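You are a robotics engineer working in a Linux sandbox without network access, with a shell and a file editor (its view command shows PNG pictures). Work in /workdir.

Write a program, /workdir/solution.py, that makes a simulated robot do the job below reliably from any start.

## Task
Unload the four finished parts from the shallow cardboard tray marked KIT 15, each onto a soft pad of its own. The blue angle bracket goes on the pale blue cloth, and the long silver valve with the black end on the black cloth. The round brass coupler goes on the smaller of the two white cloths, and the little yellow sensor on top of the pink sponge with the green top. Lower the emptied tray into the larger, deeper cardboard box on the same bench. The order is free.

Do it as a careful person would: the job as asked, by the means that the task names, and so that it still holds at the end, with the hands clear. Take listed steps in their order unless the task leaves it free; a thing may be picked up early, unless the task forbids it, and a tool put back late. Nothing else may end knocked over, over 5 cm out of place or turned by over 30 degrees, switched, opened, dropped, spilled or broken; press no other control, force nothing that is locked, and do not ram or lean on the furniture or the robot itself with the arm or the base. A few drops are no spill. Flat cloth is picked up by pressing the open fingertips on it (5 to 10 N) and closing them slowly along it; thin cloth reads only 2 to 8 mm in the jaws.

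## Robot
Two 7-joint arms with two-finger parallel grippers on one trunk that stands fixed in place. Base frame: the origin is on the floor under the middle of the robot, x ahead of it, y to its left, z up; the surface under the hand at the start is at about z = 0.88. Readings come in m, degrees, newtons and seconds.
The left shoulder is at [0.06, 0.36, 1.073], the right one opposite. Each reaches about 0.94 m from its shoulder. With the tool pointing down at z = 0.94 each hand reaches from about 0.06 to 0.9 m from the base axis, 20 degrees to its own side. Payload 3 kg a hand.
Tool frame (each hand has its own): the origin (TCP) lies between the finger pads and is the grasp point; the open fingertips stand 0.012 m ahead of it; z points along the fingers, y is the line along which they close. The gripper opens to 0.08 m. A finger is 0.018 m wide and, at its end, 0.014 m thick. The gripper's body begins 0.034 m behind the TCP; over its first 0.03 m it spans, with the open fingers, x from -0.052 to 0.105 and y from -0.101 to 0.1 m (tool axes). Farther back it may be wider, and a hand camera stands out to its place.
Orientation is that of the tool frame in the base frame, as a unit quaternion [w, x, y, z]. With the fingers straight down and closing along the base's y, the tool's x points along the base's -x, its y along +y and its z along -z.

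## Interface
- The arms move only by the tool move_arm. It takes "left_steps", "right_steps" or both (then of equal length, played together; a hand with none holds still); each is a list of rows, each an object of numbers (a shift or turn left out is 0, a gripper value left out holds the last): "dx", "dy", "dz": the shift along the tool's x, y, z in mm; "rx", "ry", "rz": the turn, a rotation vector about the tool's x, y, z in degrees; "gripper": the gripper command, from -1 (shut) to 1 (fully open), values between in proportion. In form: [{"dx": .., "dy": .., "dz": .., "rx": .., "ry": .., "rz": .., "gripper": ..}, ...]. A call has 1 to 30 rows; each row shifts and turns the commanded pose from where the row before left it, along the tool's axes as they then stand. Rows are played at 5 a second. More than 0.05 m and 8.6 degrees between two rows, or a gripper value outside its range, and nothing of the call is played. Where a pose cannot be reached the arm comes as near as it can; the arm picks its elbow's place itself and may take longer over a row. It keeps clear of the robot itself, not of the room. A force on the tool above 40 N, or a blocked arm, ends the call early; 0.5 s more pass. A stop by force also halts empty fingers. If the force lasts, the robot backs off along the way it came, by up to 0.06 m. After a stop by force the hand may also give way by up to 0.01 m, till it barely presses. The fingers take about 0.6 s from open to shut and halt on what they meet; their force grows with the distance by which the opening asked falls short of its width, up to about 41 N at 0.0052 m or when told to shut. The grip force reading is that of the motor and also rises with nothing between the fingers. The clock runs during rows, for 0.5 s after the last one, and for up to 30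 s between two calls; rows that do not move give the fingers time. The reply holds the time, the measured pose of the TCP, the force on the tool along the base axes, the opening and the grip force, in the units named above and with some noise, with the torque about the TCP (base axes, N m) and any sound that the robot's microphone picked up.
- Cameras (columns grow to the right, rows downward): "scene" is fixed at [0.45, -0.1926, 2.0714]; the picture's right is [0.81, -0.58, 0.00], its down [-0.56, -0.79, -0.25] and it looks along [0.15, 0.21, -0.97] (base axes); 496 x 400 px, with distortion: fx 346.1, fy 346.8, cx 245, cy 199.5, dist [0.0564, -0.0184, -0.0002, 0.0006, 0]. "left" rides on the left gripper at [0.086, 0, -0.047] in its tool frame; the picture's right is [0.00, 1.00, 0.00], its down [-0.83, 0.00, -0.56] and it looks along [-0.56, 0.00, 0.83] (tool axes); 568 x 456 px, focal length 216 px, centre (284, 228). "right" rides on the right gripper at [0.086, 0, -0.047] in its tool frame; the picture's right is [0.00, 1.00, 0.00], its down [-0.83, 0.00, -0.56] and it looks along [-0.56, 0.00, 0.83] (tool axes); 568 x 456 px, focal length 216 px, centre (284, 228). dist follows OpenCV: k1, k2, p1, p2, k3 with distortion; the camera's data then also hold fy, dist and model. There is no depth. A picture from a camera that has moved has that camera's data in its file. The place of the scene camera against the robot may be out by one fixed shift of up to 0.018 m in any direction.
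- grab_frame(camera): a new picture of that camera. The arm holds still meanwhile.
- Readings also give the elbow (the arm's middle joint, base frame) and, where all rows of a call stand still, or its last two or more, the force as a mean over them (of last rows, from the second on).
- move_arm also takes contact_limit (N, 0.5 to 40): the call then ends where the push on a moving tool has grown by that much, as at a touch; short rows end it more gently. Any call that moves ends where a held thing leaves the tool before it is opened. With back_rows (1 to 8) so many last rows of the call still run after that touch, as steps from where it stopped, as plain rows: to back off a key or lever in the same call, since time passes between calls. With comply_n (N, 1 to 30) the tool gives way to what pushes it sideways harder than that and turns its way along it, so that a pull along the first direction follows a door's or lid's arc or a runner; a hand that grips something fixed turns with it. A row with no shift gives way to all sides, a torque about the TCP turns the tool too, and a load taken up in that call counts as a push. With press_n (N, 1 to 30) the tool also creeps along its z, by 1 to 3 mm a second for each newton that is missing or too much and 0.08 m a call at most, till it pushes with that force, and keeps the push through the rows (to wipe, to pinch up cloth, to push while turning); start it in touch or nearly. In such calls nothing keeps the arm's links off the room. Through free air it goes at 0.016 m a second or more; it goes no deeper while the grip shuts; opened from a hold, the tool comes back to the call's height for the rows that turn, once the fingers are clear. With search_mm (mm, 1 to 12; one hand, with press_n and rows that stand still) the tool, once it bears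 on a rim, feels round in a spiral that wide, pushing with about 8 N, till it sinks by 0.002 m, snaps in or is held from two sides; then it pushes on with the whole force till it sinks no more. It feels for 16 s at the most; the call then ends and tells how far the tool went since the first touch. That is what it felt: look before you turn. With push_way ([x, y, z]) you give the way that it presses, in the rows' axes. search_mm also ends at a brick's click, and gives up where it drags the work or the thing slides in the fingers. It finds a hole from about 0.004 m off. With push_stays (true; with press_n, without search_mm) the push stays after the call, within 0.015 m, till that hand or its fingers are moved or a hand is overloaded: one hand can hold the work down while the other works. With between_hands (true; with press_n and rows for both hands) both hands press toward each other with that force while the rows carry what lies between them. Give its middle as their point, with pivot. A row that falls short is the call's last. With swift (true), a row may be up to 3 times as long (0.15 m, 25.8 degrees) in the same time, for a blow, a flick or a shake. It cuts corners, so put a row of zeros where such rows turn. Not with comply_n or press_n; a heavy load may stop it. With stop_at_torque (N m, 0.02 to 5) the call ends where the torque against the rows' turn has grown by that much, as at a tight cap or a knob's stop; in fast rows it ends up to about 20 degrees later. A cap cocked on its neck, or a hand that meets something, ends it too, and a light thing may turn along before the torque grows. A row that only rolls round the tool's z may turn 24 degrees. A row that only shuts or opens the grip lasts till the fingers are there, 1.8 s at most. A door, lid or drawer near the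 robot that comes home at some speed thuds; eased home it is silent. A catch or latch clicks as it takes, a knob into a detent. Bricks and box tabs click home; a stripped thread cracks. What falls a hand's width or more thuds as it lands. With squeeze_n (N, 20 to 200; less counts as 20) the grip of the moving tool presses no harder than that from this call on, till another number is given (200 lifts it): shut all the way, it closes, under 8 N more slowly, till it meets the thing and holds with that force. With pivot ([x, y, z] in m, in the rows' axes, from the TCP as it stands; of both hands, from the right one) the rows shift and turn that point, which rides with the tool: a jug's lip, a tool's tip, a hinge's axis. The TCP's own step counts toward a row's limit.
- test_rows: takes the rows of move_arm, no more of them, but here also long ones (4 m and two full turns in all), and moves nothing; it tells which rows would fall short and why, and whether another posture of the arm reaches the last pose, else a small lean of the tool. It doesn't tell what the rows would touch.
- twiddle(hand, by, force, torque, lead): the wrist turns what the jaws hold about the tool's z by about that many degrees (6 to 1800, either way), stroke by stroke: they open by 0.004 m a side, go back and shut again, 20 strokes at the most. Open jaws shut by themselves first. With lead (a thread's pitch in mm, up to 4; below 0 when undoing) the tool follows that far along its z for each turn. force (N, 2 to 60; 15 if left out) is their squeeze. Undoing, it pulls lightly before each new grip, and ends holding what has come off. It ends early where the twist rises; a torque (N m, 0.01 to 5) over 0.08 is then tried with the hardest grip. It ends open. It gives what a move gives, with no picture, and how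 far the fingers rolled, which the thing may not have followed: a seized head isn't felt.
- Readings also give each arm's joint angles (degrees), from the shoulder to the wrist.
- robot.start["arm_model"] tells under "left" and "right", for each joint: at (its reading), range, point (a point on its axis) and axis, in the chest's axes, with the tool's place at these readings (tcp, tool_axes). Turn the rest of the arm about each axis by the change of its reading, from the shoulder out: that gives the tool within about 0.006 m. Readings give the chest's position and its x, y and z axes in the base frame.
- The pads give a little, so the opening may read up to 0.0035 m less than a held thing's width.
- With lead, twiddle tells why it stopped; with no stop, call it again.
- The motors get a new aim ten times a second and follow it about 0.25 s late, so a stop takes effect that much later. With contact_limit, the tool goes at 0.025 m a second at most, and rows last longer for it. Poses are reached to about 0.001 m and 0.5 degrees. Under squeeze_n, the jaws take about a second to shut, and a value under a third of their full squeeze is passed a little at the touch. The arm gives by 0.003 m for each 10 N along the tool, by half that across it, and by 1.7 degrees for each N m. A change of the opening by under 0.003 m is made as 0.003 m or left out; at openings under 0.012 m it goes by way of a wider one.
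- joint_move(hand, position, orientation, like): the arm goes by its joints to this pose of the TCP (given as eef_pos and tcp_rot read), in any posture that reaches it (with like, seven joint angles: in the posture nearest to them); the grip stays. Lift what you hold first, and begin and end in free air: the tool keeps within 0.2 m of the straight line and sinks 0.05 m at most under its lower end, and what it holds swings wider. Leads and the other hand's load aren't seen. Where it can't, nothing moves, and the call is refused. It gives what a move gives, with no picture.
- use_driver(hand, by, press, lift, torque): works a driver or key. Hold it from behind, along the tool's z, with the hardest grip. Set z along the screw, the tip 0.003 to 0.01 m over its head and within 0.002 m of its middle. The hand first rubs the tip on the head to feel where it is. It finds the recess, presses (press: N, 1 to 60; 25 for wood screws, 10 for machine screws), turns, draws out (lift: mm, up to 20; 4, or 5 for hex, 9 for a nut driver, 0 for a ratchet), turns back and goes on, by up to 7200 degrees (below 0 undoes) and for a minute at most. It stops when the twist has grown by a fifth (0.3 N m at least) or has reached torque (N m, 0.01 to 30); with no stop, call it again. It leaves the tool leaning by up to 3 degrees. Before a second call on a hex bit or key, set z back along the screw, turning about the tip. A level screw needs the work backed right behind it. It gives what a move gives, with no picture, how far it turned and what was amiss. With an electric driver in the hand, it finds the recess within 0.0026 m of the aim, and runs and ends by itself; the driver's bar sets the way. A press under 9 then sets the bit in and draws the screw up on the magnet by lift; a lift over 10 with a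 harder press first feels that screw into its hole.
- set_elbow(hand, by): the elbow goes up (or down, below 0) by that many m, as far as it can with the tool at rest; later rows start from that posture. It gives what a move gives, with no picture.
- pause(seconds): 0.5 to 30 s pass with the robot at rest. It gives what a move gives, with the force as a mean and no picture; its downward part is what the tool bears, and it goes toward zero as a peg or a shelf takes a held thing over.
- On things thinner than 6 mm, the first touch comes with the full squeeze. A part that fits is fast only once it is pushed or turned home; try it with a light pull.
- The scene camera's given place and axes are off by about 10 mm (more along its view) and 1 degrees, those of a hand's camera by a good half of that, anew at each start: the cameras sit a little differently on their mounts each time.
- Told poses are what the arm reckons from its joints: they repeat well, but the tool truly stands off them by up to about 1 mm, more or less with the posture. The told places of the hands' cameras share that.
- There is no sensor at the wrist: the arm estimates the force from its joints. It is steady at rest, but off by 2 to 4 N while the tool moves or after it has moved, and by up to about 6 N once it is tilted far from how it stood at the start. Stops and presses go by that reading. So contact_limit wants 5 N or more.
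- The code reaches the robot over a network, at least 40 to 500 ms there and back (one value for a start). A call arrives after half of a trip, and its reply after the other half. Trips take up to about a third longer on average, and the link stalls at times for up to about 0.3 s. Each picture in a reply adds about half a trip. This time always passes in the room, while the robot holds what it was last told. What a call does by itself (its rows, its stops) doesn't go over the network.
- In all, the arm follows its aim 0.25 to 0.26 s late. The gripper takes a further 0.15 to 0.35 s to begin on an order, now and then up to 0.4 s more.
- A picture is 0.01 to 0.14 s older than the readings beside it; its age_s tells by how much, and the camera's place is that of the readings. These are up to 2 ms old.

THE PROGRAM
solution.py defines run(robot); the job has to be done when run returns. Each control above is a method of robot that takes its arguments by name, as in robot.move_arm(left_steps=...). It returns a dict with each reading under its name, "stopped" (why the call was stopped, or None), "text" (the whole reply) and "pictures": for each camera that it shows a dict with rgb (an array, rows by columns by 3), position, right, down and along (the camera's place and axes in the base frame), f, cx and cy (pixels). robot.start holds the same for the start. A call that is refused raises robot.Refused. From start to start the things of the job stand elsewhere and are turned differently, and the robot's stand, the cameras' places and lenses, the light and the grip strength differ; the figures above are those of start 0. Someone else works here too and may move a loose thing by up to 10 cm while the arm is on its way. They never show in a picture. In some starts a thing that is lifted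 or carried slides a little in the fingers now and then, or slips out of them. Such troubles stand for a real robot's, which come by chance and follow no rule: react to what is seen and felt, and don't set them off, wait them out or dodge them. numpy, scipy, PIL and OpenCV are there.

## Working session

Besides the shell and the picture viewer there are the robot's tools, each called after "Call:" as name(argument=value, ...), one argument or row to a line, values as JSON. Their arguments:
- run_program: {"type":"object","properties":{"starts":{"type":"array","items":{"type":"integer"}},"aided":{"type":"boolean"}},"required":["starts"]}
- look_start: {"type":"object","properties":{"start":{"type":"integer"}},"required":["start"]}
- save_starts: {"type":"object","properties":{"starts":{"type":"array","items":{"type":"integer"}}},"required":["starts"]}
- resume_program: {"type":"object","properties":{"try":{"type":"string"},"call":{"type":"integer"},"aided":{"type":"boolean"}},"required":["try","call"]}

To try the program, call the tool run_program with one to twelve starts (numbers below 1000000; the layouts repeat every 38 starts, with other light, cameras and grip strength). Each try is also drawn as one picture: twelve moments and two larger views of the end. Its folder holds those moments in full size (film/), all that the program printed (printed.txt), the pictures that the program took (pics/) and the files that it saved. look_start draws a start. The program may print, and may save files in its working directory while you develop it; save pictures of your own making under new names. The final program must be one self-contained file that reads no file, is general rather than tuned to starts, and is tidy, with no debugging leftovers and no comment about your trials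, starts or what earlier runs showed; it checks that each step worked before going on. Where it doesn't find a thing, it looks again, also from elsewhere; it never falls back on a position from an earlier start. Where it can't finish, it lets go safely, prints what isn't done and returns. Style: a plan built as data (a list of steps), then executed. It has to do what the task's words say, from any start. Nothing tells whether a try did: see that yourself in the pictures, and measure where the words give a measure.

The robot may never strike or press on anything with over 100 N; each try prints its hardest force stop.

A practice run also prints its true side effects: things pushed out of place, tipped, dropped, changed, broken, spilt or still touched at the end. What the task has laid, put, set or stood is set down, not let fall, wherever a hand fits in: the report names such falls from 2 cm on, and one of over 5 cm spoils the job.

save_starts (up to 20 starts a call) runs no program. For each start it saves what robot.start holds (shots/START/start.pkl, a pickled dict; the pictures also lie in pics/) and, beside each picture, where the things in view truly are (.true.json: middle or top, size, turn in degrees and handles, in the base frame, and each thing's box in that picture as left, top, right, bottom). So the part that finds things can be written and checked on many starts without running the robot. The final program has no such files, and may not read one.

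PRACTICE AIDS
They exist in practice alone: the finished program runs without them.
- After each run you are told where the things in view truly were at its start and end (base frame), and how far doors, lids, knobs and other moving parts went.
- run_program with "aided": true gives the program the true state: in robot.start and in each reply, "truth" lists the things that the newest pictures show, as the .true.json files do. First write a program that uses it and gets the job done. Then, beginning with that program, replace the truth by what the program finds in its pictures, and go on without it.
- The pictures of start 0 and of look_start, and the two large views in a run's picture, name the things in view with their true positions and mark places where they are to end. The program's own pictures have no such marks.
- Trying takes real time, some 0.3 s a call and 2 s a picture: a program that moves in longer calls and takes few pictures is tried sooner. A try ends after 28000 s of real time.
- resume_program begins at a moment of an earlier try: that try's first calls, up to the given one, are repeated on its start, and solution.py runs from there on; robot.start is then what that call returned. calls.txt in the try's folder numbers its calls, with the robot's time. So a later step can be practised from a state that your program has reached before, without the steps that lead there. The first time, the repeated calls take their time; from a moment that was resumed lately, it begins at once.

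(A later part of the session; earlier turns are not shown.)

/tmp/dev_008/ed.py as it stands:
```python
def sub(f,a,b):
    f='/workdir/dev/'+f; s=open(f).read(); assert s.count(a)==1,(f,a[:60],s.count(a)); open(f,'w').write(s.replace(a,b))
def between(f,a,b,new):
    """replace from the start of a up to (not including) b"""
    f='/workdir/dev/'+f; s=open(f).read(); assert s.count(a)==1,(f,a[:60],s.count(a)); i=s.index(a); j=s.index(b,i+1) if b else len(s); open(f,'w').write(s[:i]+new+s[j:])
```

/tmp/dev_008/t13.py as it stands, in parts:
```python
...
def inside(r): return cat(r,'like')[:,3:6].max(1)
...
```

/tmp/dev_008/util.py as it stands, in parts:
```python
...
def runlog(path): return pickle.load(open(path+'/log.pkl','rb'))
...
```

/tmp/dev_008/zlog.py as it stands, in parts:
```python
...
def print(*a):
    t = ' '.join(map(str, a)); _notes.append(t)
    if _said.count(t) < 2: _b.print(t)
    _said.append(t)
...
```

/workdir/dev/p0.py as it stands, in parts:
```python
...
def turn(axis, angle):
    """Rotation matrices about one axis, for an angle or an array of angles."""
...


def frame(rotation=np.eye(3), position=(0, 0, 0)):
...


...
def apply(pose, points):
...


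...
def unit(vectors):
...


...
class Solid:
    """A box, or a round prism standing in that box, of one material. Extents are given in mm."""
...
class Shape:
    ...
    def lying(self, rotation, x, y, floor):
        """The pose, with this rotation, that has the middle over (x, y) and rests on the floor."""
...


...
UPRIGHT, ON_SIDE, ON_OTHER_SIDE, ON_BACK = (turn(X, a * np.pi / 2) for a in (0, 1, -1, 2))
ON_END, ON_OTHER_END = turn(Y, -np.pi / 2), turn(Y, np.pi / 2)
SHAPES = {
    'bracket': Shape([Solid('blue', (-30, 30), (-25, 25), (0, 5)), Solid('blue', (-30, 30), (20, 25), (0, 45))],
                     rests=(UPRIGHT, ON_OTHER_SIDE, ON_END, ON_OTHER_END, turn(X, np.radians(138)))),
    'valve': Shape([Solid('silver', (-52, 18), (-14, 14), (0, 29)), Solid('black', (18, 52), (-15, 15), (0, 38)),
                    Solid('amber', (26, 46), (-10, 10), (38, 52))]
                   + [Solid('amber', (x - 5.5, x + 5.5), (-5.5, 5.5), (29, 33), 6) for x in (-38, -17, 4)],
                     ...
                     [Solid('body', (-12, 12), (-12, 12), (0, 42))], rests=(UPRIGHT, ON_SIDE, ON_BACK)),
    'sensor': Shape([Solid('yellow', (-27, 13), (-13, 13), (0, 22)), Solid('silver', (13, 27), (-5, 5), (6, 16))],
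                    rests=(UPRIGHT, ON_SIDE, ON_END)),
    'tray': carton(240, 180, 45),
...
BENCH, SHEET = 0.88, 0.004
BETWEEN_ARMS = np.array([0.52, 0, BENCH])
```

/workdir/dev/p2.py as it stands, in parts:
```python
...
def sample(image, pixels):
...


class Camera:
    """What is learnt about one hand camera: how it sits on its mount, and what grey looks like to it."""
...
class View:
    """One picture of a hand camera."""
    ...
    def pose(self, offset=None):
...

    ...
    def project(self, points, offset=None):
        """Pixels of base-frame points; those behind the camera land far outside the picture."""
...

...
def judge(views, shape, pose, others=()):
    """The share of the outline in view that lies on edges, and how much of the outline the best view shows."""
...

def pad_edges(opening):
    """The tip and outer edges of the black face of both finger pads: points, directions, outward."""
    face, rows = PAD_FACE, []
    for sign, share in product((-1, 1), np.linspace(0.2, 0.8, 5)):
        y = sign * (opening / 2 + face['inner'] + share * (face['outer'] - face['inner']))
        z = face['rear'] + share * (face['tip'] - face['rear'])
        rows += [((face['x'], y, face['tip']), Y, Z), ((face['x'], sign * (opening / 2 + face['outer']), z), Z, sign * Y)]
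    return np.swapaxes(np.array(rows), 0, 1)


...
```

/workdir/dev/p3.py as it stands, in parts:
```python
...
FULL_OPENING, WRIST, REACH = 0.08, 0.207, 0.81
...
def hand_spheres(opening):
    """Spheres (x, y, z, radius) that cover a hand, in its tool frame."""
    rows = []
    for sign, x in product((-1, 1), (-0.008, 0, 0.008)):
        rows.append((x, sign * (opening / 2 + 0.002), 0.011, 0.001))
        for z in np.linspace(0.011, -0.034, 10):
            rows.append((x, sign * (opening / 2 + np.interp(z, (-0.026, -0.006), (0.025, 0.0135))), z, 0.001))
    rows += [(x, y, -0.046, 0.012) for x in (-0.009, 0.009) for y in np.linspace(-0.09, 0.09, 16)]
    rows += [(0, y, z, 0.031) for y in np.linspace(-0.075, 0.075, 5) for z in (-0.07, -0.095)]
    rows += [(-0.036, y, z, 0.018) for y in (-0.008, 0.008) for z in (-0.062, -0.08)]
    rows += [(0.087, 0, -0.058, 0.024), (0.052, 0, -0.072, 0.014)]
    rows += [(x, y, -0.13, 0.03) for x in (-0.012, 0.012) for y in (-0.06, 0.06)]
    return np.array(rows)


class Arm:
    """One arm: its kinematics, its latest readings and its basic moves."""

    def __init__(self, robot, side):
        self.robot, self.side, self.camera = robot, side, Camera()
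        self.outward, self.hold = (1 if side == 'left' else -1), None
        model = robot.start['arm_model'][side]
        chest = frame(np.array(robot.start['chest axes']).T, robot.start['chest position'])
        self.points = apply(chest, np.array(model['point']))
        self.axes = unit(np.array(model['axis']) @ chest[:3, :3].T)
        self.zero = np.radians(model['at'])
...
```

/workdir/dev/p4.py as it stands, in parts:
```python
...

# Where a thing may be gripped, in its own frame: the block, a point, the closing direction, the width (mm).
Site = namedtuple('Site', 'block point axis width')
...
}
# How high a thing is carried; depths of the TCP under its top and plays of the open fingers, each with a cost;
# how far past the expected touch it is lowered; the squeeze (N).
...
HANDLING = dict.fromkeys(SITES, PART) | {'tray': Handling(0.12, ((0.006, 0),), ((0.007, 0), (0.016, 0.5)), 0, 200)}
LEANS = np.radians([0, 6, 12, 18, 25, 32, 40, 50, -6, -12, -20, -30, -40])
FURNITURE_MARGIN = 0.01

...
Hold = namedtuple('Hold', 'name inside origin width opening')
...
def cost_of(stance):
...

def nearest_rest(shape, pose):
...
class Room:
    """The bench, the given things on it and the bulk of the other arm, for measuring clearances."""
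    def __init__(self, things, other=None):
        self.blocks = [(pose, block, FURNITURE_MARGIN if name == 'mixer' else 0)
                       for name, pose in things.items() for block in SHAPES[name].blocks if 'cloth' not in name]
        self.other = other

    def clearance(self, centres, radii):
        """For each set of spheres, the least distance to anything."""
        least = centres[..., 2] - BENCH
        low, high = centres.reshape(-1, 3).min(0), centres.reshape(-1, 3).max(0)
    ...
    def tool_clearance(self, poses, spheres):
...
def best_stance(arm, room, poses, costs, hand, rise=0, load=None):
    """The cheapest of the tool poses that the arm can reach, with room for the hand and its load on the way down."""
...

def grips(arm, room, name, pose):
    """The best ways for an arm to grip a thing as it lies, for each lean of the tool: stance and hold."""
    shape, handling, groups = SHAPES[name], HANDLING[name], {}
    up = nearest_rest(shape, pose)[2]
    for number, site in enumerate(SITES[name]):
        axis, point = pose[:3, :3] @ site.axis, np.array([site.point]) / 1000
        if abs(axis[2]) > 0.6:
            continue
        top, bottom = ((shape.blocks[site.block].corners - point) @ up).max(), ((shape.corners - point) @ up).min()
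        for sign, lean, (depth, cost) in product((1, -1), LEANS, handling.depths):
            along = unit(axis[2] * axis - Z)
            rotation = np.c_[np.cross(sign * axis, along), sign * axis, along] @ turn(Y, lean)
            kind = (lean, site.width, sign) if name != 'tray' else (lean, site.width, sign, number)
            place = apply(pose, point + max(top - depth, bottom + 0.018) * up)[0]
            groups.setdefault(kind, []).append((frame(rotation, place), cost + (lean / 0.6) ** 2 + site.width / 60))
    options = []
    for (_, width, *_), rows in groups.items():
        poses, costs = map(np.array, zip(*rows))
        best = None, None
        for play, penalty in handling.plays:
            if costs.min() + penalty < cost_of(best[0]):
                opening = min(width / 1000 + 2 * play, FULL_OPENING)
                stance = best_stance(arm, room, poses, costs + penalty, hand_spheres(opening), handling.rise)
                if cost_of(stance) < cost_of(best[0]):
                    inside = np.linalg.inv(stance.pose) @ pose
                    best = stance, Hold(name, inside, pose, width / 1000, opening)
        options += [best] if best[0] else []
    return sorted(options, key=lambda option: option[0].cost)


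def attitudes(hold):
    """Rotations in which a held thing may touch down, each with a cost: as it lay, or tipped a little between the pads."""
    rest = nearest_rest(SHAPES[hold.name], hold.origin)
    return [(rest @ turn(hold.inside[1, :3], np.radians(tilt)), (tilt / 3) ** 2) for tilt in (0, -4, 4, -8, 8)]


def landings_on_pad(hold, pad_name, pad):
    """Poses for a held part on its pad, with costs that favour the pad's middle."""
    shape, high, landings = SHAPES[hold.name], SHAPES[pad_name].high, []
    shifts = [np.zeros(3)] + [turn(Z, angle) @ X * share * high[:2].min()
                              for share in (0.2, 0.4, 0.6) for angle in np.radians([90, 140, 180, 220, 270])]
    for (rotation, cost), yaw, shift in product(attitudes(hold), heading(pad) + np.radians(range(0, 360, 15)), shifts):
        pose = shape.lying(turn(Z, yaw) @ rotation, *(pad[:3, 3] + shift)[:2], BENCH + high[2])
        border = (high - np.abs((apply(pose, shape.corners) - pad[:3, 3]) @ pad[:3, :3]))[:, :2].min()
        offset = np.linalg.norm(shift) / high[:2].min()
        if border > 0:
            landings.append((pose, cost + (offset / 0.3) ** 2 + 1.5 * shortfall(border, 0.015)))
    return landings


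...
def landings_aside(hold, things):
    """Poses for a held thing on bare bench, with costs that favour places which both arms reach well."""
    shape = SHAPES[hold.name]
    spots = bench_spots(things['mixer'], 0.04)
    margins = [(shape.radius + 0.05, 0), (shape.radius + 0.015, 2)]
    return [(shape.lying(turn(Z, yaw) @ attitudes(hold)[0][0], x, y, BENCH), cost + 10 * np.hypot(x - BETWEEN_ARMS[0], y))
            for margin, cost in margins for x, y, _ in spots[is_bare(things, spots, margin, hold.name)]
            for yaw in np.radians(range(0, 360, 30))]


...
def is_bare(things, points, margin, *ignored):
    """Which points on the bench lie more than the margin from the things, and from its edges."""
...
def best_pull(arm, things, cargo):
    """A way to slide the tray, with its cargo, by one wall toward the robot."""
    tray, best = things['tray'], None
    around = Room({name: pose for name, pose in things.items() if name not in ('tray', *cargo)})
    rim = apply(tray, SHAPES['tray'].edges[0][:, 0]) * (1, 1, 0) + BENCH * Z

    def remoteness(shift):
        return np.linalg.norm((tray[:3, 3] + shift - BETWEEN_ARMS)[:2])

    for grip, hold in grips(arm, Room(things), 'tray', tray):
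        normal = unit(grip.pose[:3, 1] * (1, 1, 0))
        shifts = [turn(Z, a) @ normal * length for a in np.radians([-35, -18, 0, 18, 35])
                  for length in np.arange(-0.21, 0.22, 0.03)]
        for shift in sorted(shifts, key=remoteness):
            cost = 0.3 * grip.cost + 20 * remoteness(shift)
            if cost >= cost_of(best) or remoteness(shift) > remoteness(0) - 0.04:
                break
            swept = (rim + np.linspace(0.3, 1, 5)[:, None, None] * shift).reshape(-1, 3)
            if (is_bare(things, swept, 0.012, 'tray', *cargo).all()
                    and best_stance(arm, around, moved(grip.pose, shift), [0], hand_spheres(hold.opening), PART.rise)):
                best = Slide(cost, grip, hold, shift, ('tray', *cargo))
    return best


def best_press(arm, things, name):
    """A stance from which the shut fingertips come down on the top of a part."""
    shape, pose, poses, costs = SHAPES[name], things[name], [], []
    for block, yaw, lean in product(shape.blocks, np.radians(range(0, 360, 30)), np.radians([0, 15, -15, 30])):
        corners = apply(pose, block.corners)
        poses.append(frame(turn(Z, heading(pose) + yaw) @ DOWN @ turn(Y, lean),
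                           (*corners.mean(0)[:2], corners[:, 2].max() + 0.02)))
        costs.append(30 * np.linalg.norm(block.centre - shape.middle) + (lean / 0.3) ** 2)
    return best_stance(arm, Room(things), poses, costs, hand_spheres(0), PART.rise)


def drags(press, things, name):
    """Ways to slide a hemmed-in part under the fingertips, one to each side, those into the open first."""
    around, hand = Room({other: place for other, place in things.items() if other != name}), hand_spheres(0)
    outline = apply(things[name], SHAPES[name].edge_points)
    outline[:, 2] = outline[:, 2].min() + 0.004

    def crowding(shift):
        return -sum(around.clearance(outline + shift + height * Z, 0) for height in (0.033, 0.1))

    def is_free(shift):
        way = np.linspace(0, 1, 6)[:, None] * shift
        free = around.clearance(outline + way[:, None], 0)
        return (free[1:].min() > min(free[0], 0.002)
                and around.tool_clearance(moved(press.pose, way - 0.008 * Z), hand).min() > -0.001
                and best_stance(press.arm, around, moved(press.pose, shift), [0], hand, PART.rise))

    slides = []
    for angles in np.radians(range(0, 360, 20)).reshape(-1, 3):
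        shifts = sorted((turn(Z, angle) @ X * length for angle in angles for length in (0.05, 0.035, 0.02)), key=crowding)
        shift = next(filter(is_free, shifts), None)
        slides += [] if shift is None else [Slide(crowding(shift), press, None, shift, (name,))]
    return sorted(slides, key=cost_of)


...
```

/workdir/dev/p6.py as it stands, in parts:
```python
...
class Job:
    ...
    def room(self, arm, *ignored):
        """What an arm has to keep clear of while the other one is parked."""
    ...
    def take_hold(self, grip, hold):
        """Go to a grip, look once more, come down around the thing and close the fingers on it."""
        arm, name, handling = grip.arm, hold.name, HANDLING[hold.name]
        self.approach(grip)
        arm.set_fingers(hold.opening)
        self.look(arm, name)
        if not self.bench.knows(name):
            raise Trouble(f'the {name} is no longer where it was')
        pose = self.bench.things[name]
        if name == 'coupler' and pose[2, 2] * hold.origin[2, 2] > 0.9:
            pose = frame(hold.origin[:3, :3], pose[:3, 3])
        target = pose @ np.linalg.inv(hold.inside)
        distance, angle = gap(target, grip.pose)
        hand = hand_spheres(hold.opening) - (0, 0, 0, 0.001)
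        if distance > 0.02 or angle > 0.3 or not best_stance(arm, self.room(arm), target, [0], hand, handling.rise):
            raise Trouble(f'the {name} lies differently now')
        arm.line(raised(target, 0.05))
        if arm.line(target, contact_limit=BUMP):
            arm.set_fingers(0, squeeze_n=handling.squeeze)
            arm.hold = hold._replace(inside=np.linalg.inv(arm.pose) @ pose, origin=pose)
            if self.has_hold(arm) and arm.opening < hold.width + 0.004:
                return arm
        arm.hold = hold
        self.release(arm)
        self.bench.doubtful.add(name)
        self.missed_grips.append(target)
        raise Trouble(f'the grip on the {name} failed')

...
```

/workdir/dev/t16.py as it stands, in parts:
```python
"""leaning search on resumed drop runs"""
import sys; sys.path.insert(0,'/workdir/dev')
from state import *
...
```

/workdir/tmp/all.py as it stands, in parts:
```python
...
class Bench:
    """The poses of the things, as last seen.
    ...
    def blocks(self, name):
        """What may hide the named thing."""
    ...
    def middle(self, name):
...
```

View /workdir/tmp/a.png

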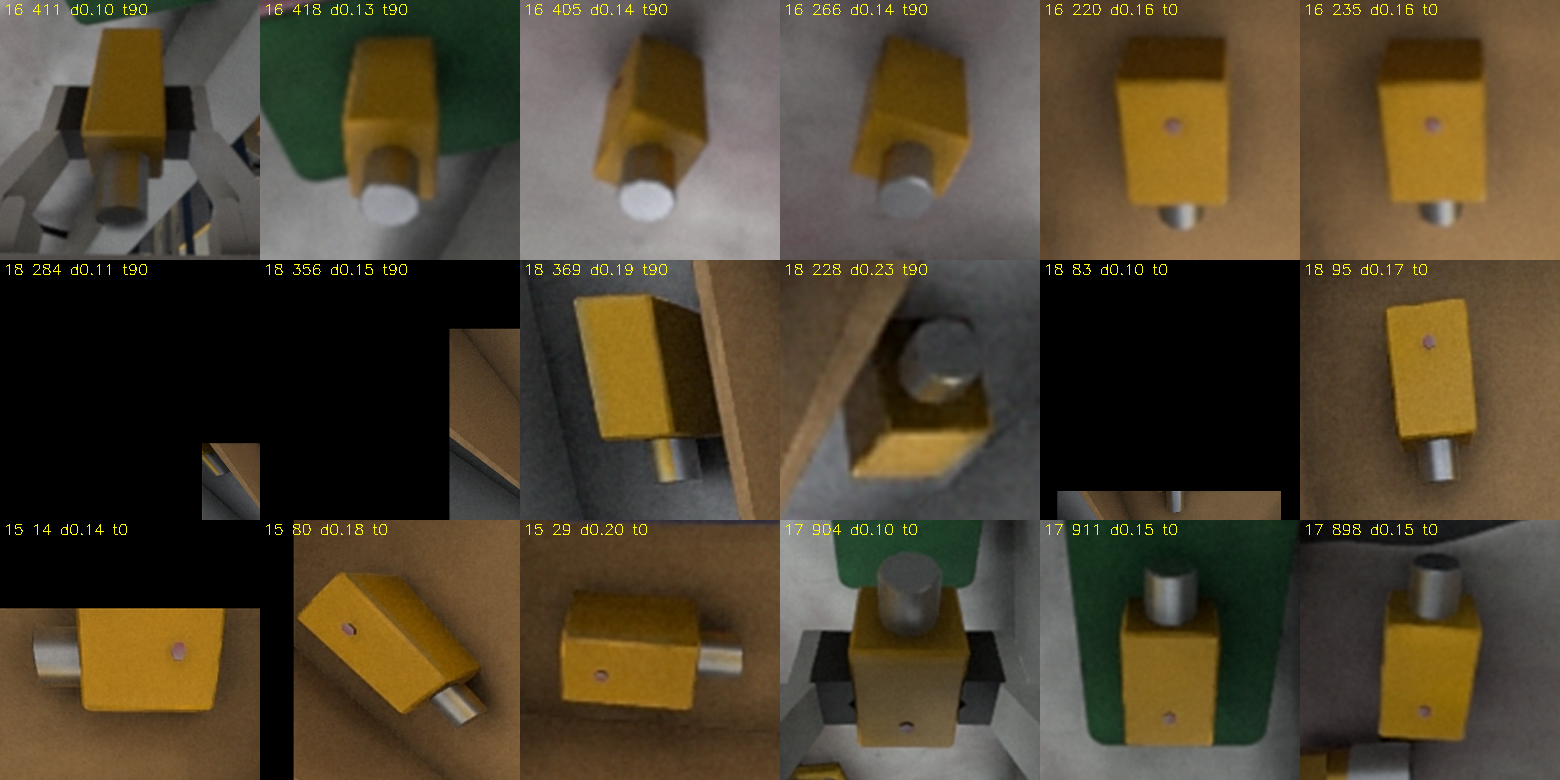

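```bash
cd /workdir && cp -r dev /tmp/dev_bak1 && cat > /tmp/e1.py <<'E'
import sys; sys.path.insert(0,'/workdir/dev')
from ed import *
# A: fingertips without holes, nothing else between the jaws
sub('p3.py','''        rows.append((x, sign * (opening / 2 + 0.002), 0.011, 0.001))
''','''        rows += [(x, sign * (opening / 2 + y), 0.011, 0.001) for y in (0.002, 0.006, 0.01)]
''')
between('p4.py','# Where a thing may be gripped','# How high a thing is carried','''# Where a thing may be gripped, in its own frame: the block, a point (mm), the closing direction, the width (mm); a cost.
Site = namedtuple('Site', 'block point axis width cost')
SITES = {
    'bracket': [Site(1, (0, 22.5, 30), Y, 5, 0), Site(0, (0, -10, 2.5), Z, 5, 0),
                Site(1, (0, 22.5, 20), X, 60, 1), Site(0, (0, 0, 2.5), X, 60, 1)],
    'valve': [Site(0, (-2, 0, 15), Y, 30, 0.5), Site(0, (-2, 0, 17), Z, 40, 0.7)],
    'coupler': [Site(0, (0, 0, 26), turn(Z, a) @ X, 25, 0.4) for a in np.radians(range(0, 180, 15))],
    'sensor': [Site(0, (-6, 0, 18), Y, 26, 0.4), Site(0, (-6, 0, 11), Z, 22, 0.4),
               Site(0, (0, 5, 18), X, 54, 3), Site(0, (0, -5, 18), X, 54, 3)],
    'tray': [Site(1, (0, -88, 35), Y, 4, 0), Site(2, (0, 88, 35), Y, 4, 0),
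             Site(3, (-118, 0, 35), X, 4, 0), Site(4, (118, 0, 35), X, 4, 0)],
}
''')
sub('p4.py','''LEANS = np.radians([0, 6, 12, 18, 25, 32, 40, 50, -6, -12, -20, -30, -40])
''','''LEANS = np.radians([0, 6, 12, 18, 25, 32, 40, 50, 58, -6, -12, -20, -30, -40])
# The cost of each quarter turn by which the sensor ends off its foot; the other parts may lie as they fell.
TIPPED = 30
''')
between('p4.py','def grips(arm, room, name, pose):','def landings_on_pad','''def grips(arm, room, name, pose):
    """The best ways for an arm to grip a thing as it lies, and nothing with it, for each site and lean: stance and hold."""
    shape, handling, groups = SHAPES[name], HANDLING[name], {}
    up, others = nearest_rest(shape, pose)[2], room.without(name)
    for number, site in enumerate(SITES[name]):
        axis, point = pose[:3, :3] @ site.axis, np.array([site.point]) / 1000
        top, bottom = ((shape.blocks[site.block].corners - point) @ up).max(), ((shape.corners - point) @ up).min()
        if abs(axis[2]) > 0.6 or top < bottom + 0.018:
            continue
        for sign, lean, (depth, cost) in product((1, -1), LEANS, handling.depths):
            along = unit(axis[2] * axis - Z)
            rotation = np.c_[np.cross(sign * axis, along), sign * axis, along] @ turn(Y, lean)
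            place = apply(pose, point + max(top - depth, bottom + 0.018) * up)[0]
            kind = (site.width / 1000, lean, sign, 0 if name == 'coupler' else number)
            groups.setdefault(kind, []).append((frame(rotation, place), site.cost + cost + (lean / 0.6) ** 2))
    options = []
    for (width, *_), rows in groups.items():
        poses, costs = map(np.array, zip(*rows))
        best = None, None
        for play, penalty in handling.plays:
            if costs.min() + penalty < cost_of(best[0]):
                opening = min(width + 2 * play, FULL_OPENING)
                alone = others.tool_clearance(poses, jaw_spheres(opening)) > 0
                stance = best_stance(arm, room, poses[alone], costs[alone] + penalty, hand_spheres(opening), handling.rise)
                if cost_of(stance) < cost_of(best[0]):
                    best = stance, Hold(name, np.linalg.inv(stance.pose) @ pose, pose, width, opening)
        options += [best] if best[0] else []
    return sorted(options, key=lambda option: option[0].cost)


def attitudes(hold, tilts=(0, -4, 4, -8, 8)):
    """Rotations in which a held thing may touch down, each with a cost: as it lay or, the sensor, turned onto its foot.

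    It may also be tipped a little between the pads."""
    shape, closing, along = SHAPES[hold.name], hold.inside[1, :3], hold.inside[2, :3]
    rests = [(nearest_rest(shape, hold.origin), 0)]
    if hold.name == 'sensor':
        rests = [(rest, TIPPED * (1 - rest[2, 2])) for rest in shape.rests if rest[2] @ along < -0.3]
    return [(rest @ turn(closing, np.radians(tilt)), cost + (tilt / 3) ** 2) for rest, cost in rests for tilt in tilts]


''')
sub('p4.py','''    return [(shape.lying(turn(Z, yaw) @ attitudes(hold)[0][0], x, y, BENCH), cost + 10 * np.hypot(x - BETWEEN_ARMS[0], y))
            for margin, cost in margins for x, y, _ in spots[is_bare(things, spots, margin, hold.name)]
            for yaw in np.radians(range(0, 360, 30))]
''','''    return [(shape.lying(turn(Z, yaw) @ rotation, x, y, BENCH), tipped + cost + 10 * np.hypot(x - BETWEEN_ARMS[0], y))
            for margin, cost in margins for x, y, _ in spots[is_bare(things, spots, margin, hold.name)]
            for rotation, tipped in attitudes(hold, [0]) for yaw in np.radians(range(0, 360, 30))]
''')
sub('p4.py','''                       for name, pose in things.items() for block in SHAPES[name].blocks if 'cloth' not in name]
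        self.other = other
''','''                       for name, pose in things.items() for block in SHAPES[name].blocks if 'cloth' not in name]
        self.things, self.other = things, other

    def without(self, *names):
        return Room({name: pose for name, pose in self.things.items() if name not in names}, self.other)
''')
sub('p4.py','''    around = Room({name: pose for name, pose in things.items() if name not in ('tray', *cargo)})
''','''    around = Room(things).without('tray', *cargo)
''')
sub('p4.py','''Room({other: place for other, place in things.items() if other != name}), hand_spheres(0)''','''Room(things).without(name), hand_spheres(0)''')
sub('p3.py','''

class Arm:''','''

def jaw_spheres(opening):
    """Spheres that fill the gap between the fingertips."""
    return np.array([(x, y, 0.009, 0.002) for x in (-0.007, 0.007) for y in np.linspace(-0.5, 0.5, 14) * opening])


class Arm:''')
sub('p4.py','np.radians([0, 15, -15, 30])','np.radians([0, 15, -15, 30, 45])')
sub('p4.py','for length in (0.05, 0.035, 0.02))','for length in (0.07, 0.04, 0.02))')
sub('p6.py','''        hand = hand_spheres(hold.opening) - (0, 0, 0, 0.001)
        if distance > 0.02 or angle > 0.3 or not best_stance(arm, self.room(arm), target, [0], hand, handling.rise):
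''','''        hand = hand_spheres(hold.opening) - (0, 0, 0, 0.001)
        if (distance > 0.02 or angle > 0.3 or self.room(arm, name).tool_clearance(target, jaw_spheres(hold.opening)) < -0.002
                or not best_stance(arm, self.room(arm), target, [0], hand, handling.rise)):
''')
# sensor
sub('p0.py','''Solid('silver', (13, 27), (-5, 5), (6, 16))],
                    rests=(UPRIGHT, ON_SIDE, ON_END)),''','''Solid('silver', (13, 27), (-5, 5), (6, 16))],
                    rests=(UPRIGHT, ON_SIDE, ON_OTHER_SIDE, ON_BACK, ON_END)),''')
sub('p2.py','''def pad_edges(opening):''','''def lamp_contrast(view, pose):
    """How clearly the view shows a pale spot on the face where the sensor, lying so, has its lamp."""
    x, y = np.mgrid[-0.021:-0.011:0.001, -0.005:0.0051:0.001].reshape(2, -1)
    ring = 0.005 * np.r_[[np.zeros(3)], turn(Z, np.radians(range(0, 360, 45))) @ X]
    pixels = view.project(apply(pose, np.c_[x, y, np.full_like(x, 0.022)][:, None] + ring))
    yellow = sample(view.features, pixels.clip(-9, 2000))[..., 2]
    return (yellow[:, 1:].min(1) - yellow[:, 0]).max()


def pad_edges(opening):''')
E
python /tmp/e1.py; cat > dev/t20.py <<'E'
"""lamp detector on all sensor views"""
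import sys; sys.path.insert(0,'/workdir/dev')
from t16 import *
import glob,os
rows=[]; sh=SHAPES['sensor']
for f in sorted(glob.glob('/workdir/runs/01[018]*/log.pkl')):
    run=os.path.basename(os.path.dirname(f)); L=U.runlog('/workdir/runs/'+run); k=0
    for c,(n,kw,r) in enumerate(L[:-1]):
        t=[t for t in r.get('truth',[]) if t['name']=='proximity sensor']
        if n!='grab_frame' or c<8 or not t or t[0]['tilt']>5 or k>14: continue
        s=L[c+1][2]['snap']; p=s['things'].get('sensor')
        if p is None or 'sensor' in s['doubtful'] or p[2,2]<.9 or np.linalg.norm(apply(p,sh.middle[None])[0]-t[0]['centre'])>.005: continue
        h=kw['camera']; cam=Camera(); cam.offset,cam.grey=s['cams'][h=='right']; pic=r['pictures'][h]; eye=np.array(pic['position'])
        if np.linalg.norm(eye-p[:3,3])>.3: continue
        last=[x for _,_,x in L[:c] if 'left_eef_pos' in x][-1]; v=View(pic,cam,last[h+'_opening']); b=Bench(); b.things=s['things']
        if judge([v],sh,p,b.blocks('sensor')).seen<.8: continue
        k+=1
        for q in range(4):
            pq=p@frame(position=sh.middle)@frame(turn(X,q*np.pi/2))@frame(position=-sh.middle); d=eye-apply(pq,np.array([[-.016,0,.022]]))[0]; cos=unit(d)@pq[:3,2]
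            if cos>.3: rows.append((q==0,np.linalg.norm(d),cos,lamp_contrast(v,pq),run,c))
for name,sel in(('lamp',1),('plain',0)):
  for lo,hi in((0,.16),(.16,.22),(.22,.3)):
    for c0,c1 in((.3,.55),(.55,.8),(.8,1)):
        R_=[r for r in rows if r[0]==sel and lo<r[1]<=hi and c0<r[2]<=c1]
        if R_: print(name,lo,hi,c0,len(R_),np.percentile([r[3] for r in R_],[0,10,50,90,100]).round(2),(min if sel else max)(R_,key=lambda r:r[3])[4:])
E
OMP_NUM_THREADS=1 timeout 570 python dev/t20.py
```

```text
lamp 0 0.16 0.55 23 [0.47 0.7  1.03 1.36 1.42] ('011_start9', 88)
lamp 0 0.16 0.8 18 [0.66 0.73 1.02 1.45 1.51] ('011_start12', 76)
lamp 0.16 0.22 0.3 5 [0.34 0.39 0.49 0.61 0.62] ('011_start12', 12)
lamp 0.16 0.22 0.55 15 [0.49 0.77 1.01 1.31 1.4 ] ('010_start1', 84)
lamp 0.16 0.22 0.8 13 [0.67 0.77 0.98 1.14 1.17] ('018_start17', 587)
lamp 0.22 0.3 0.3 10 [0.02 0.02 0.16 0.23 0.32] ('018_start16', 66)
lamp 0.22 0.3 0.55 6 [0.35 0.38 0.44 0.62 0.73] ('011_start11', 29)
lamp 0.22 0.3 0.8 29 [0.21 0.31 0.52 0.85 0.95] ('010_start27', 35)
plain 0.16 0.22 0.3 10 [-0.06 -0.05 -0.03  0.01  0.01] ('011_start6', 13)
plain 0.16 0.22 0.55 5 [-0.08 -0.07 -0.05  0.04  0.09] ('018_start15', 80)
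plain 0.16 0.22 0.8 3 [-0.14 -0.13 -0.1  -0.01  0.01] ('011_start12', 12)
plain 0.22 0.3 0.3 15 [-0.26 -0.17 -0.1  -0.02  0.03] ('018_start17', 583)
plain 0.22 0.3 0.8 3 [-0.02 -0.02  0.01  0.05  0.06] ('018_start16', 40)
```

```bash
cd /workdir; ls; ls dev; wc -l dev/p*.py; cat dev/build.sh
```

```text
__pycache__
dev
pics
runs
shots
solution.py
start0
tmp
ba.py
base.py
build.sh
col.py
data.py
drop.sh
ed.py
end.py
kin.py
lib.py
marks.py
mk.py
mock.py
ov.py
ov2.py
ov3.py
ov4.py
ov5.py
p0.py
p2.py
p3.py
p4.py
p5.py
p6.py
replay.py
resume.py
sheet.py
slips.py
state.py
t1.py
t10.py
t11.py
t12.py
t13.py
t14.py
t15.py
t16.py
t17.py
t18.py
t19.py
t2.py
t20.py
t3.py
t4.py
t5.py
t6.py
t7.py
t8.py
t9.py
tb.py
tr.py
util.py
zlog.py
zsab.py
  177 dev/p0.py
  397 dev/p2.py
  158 dev/p3.py
  378 dev/p4.py
  140 dev/p5.py
  424 dev/p6.py
 1674 total
#!/bin/sh
# dev/build.sh [final]
cd /workdir; if [ "$1" = final ]; then cat dev/p[0-9].py > solution.py; else cat dev/p[0-9].py dev/zlog.py > solution.py; fi
```

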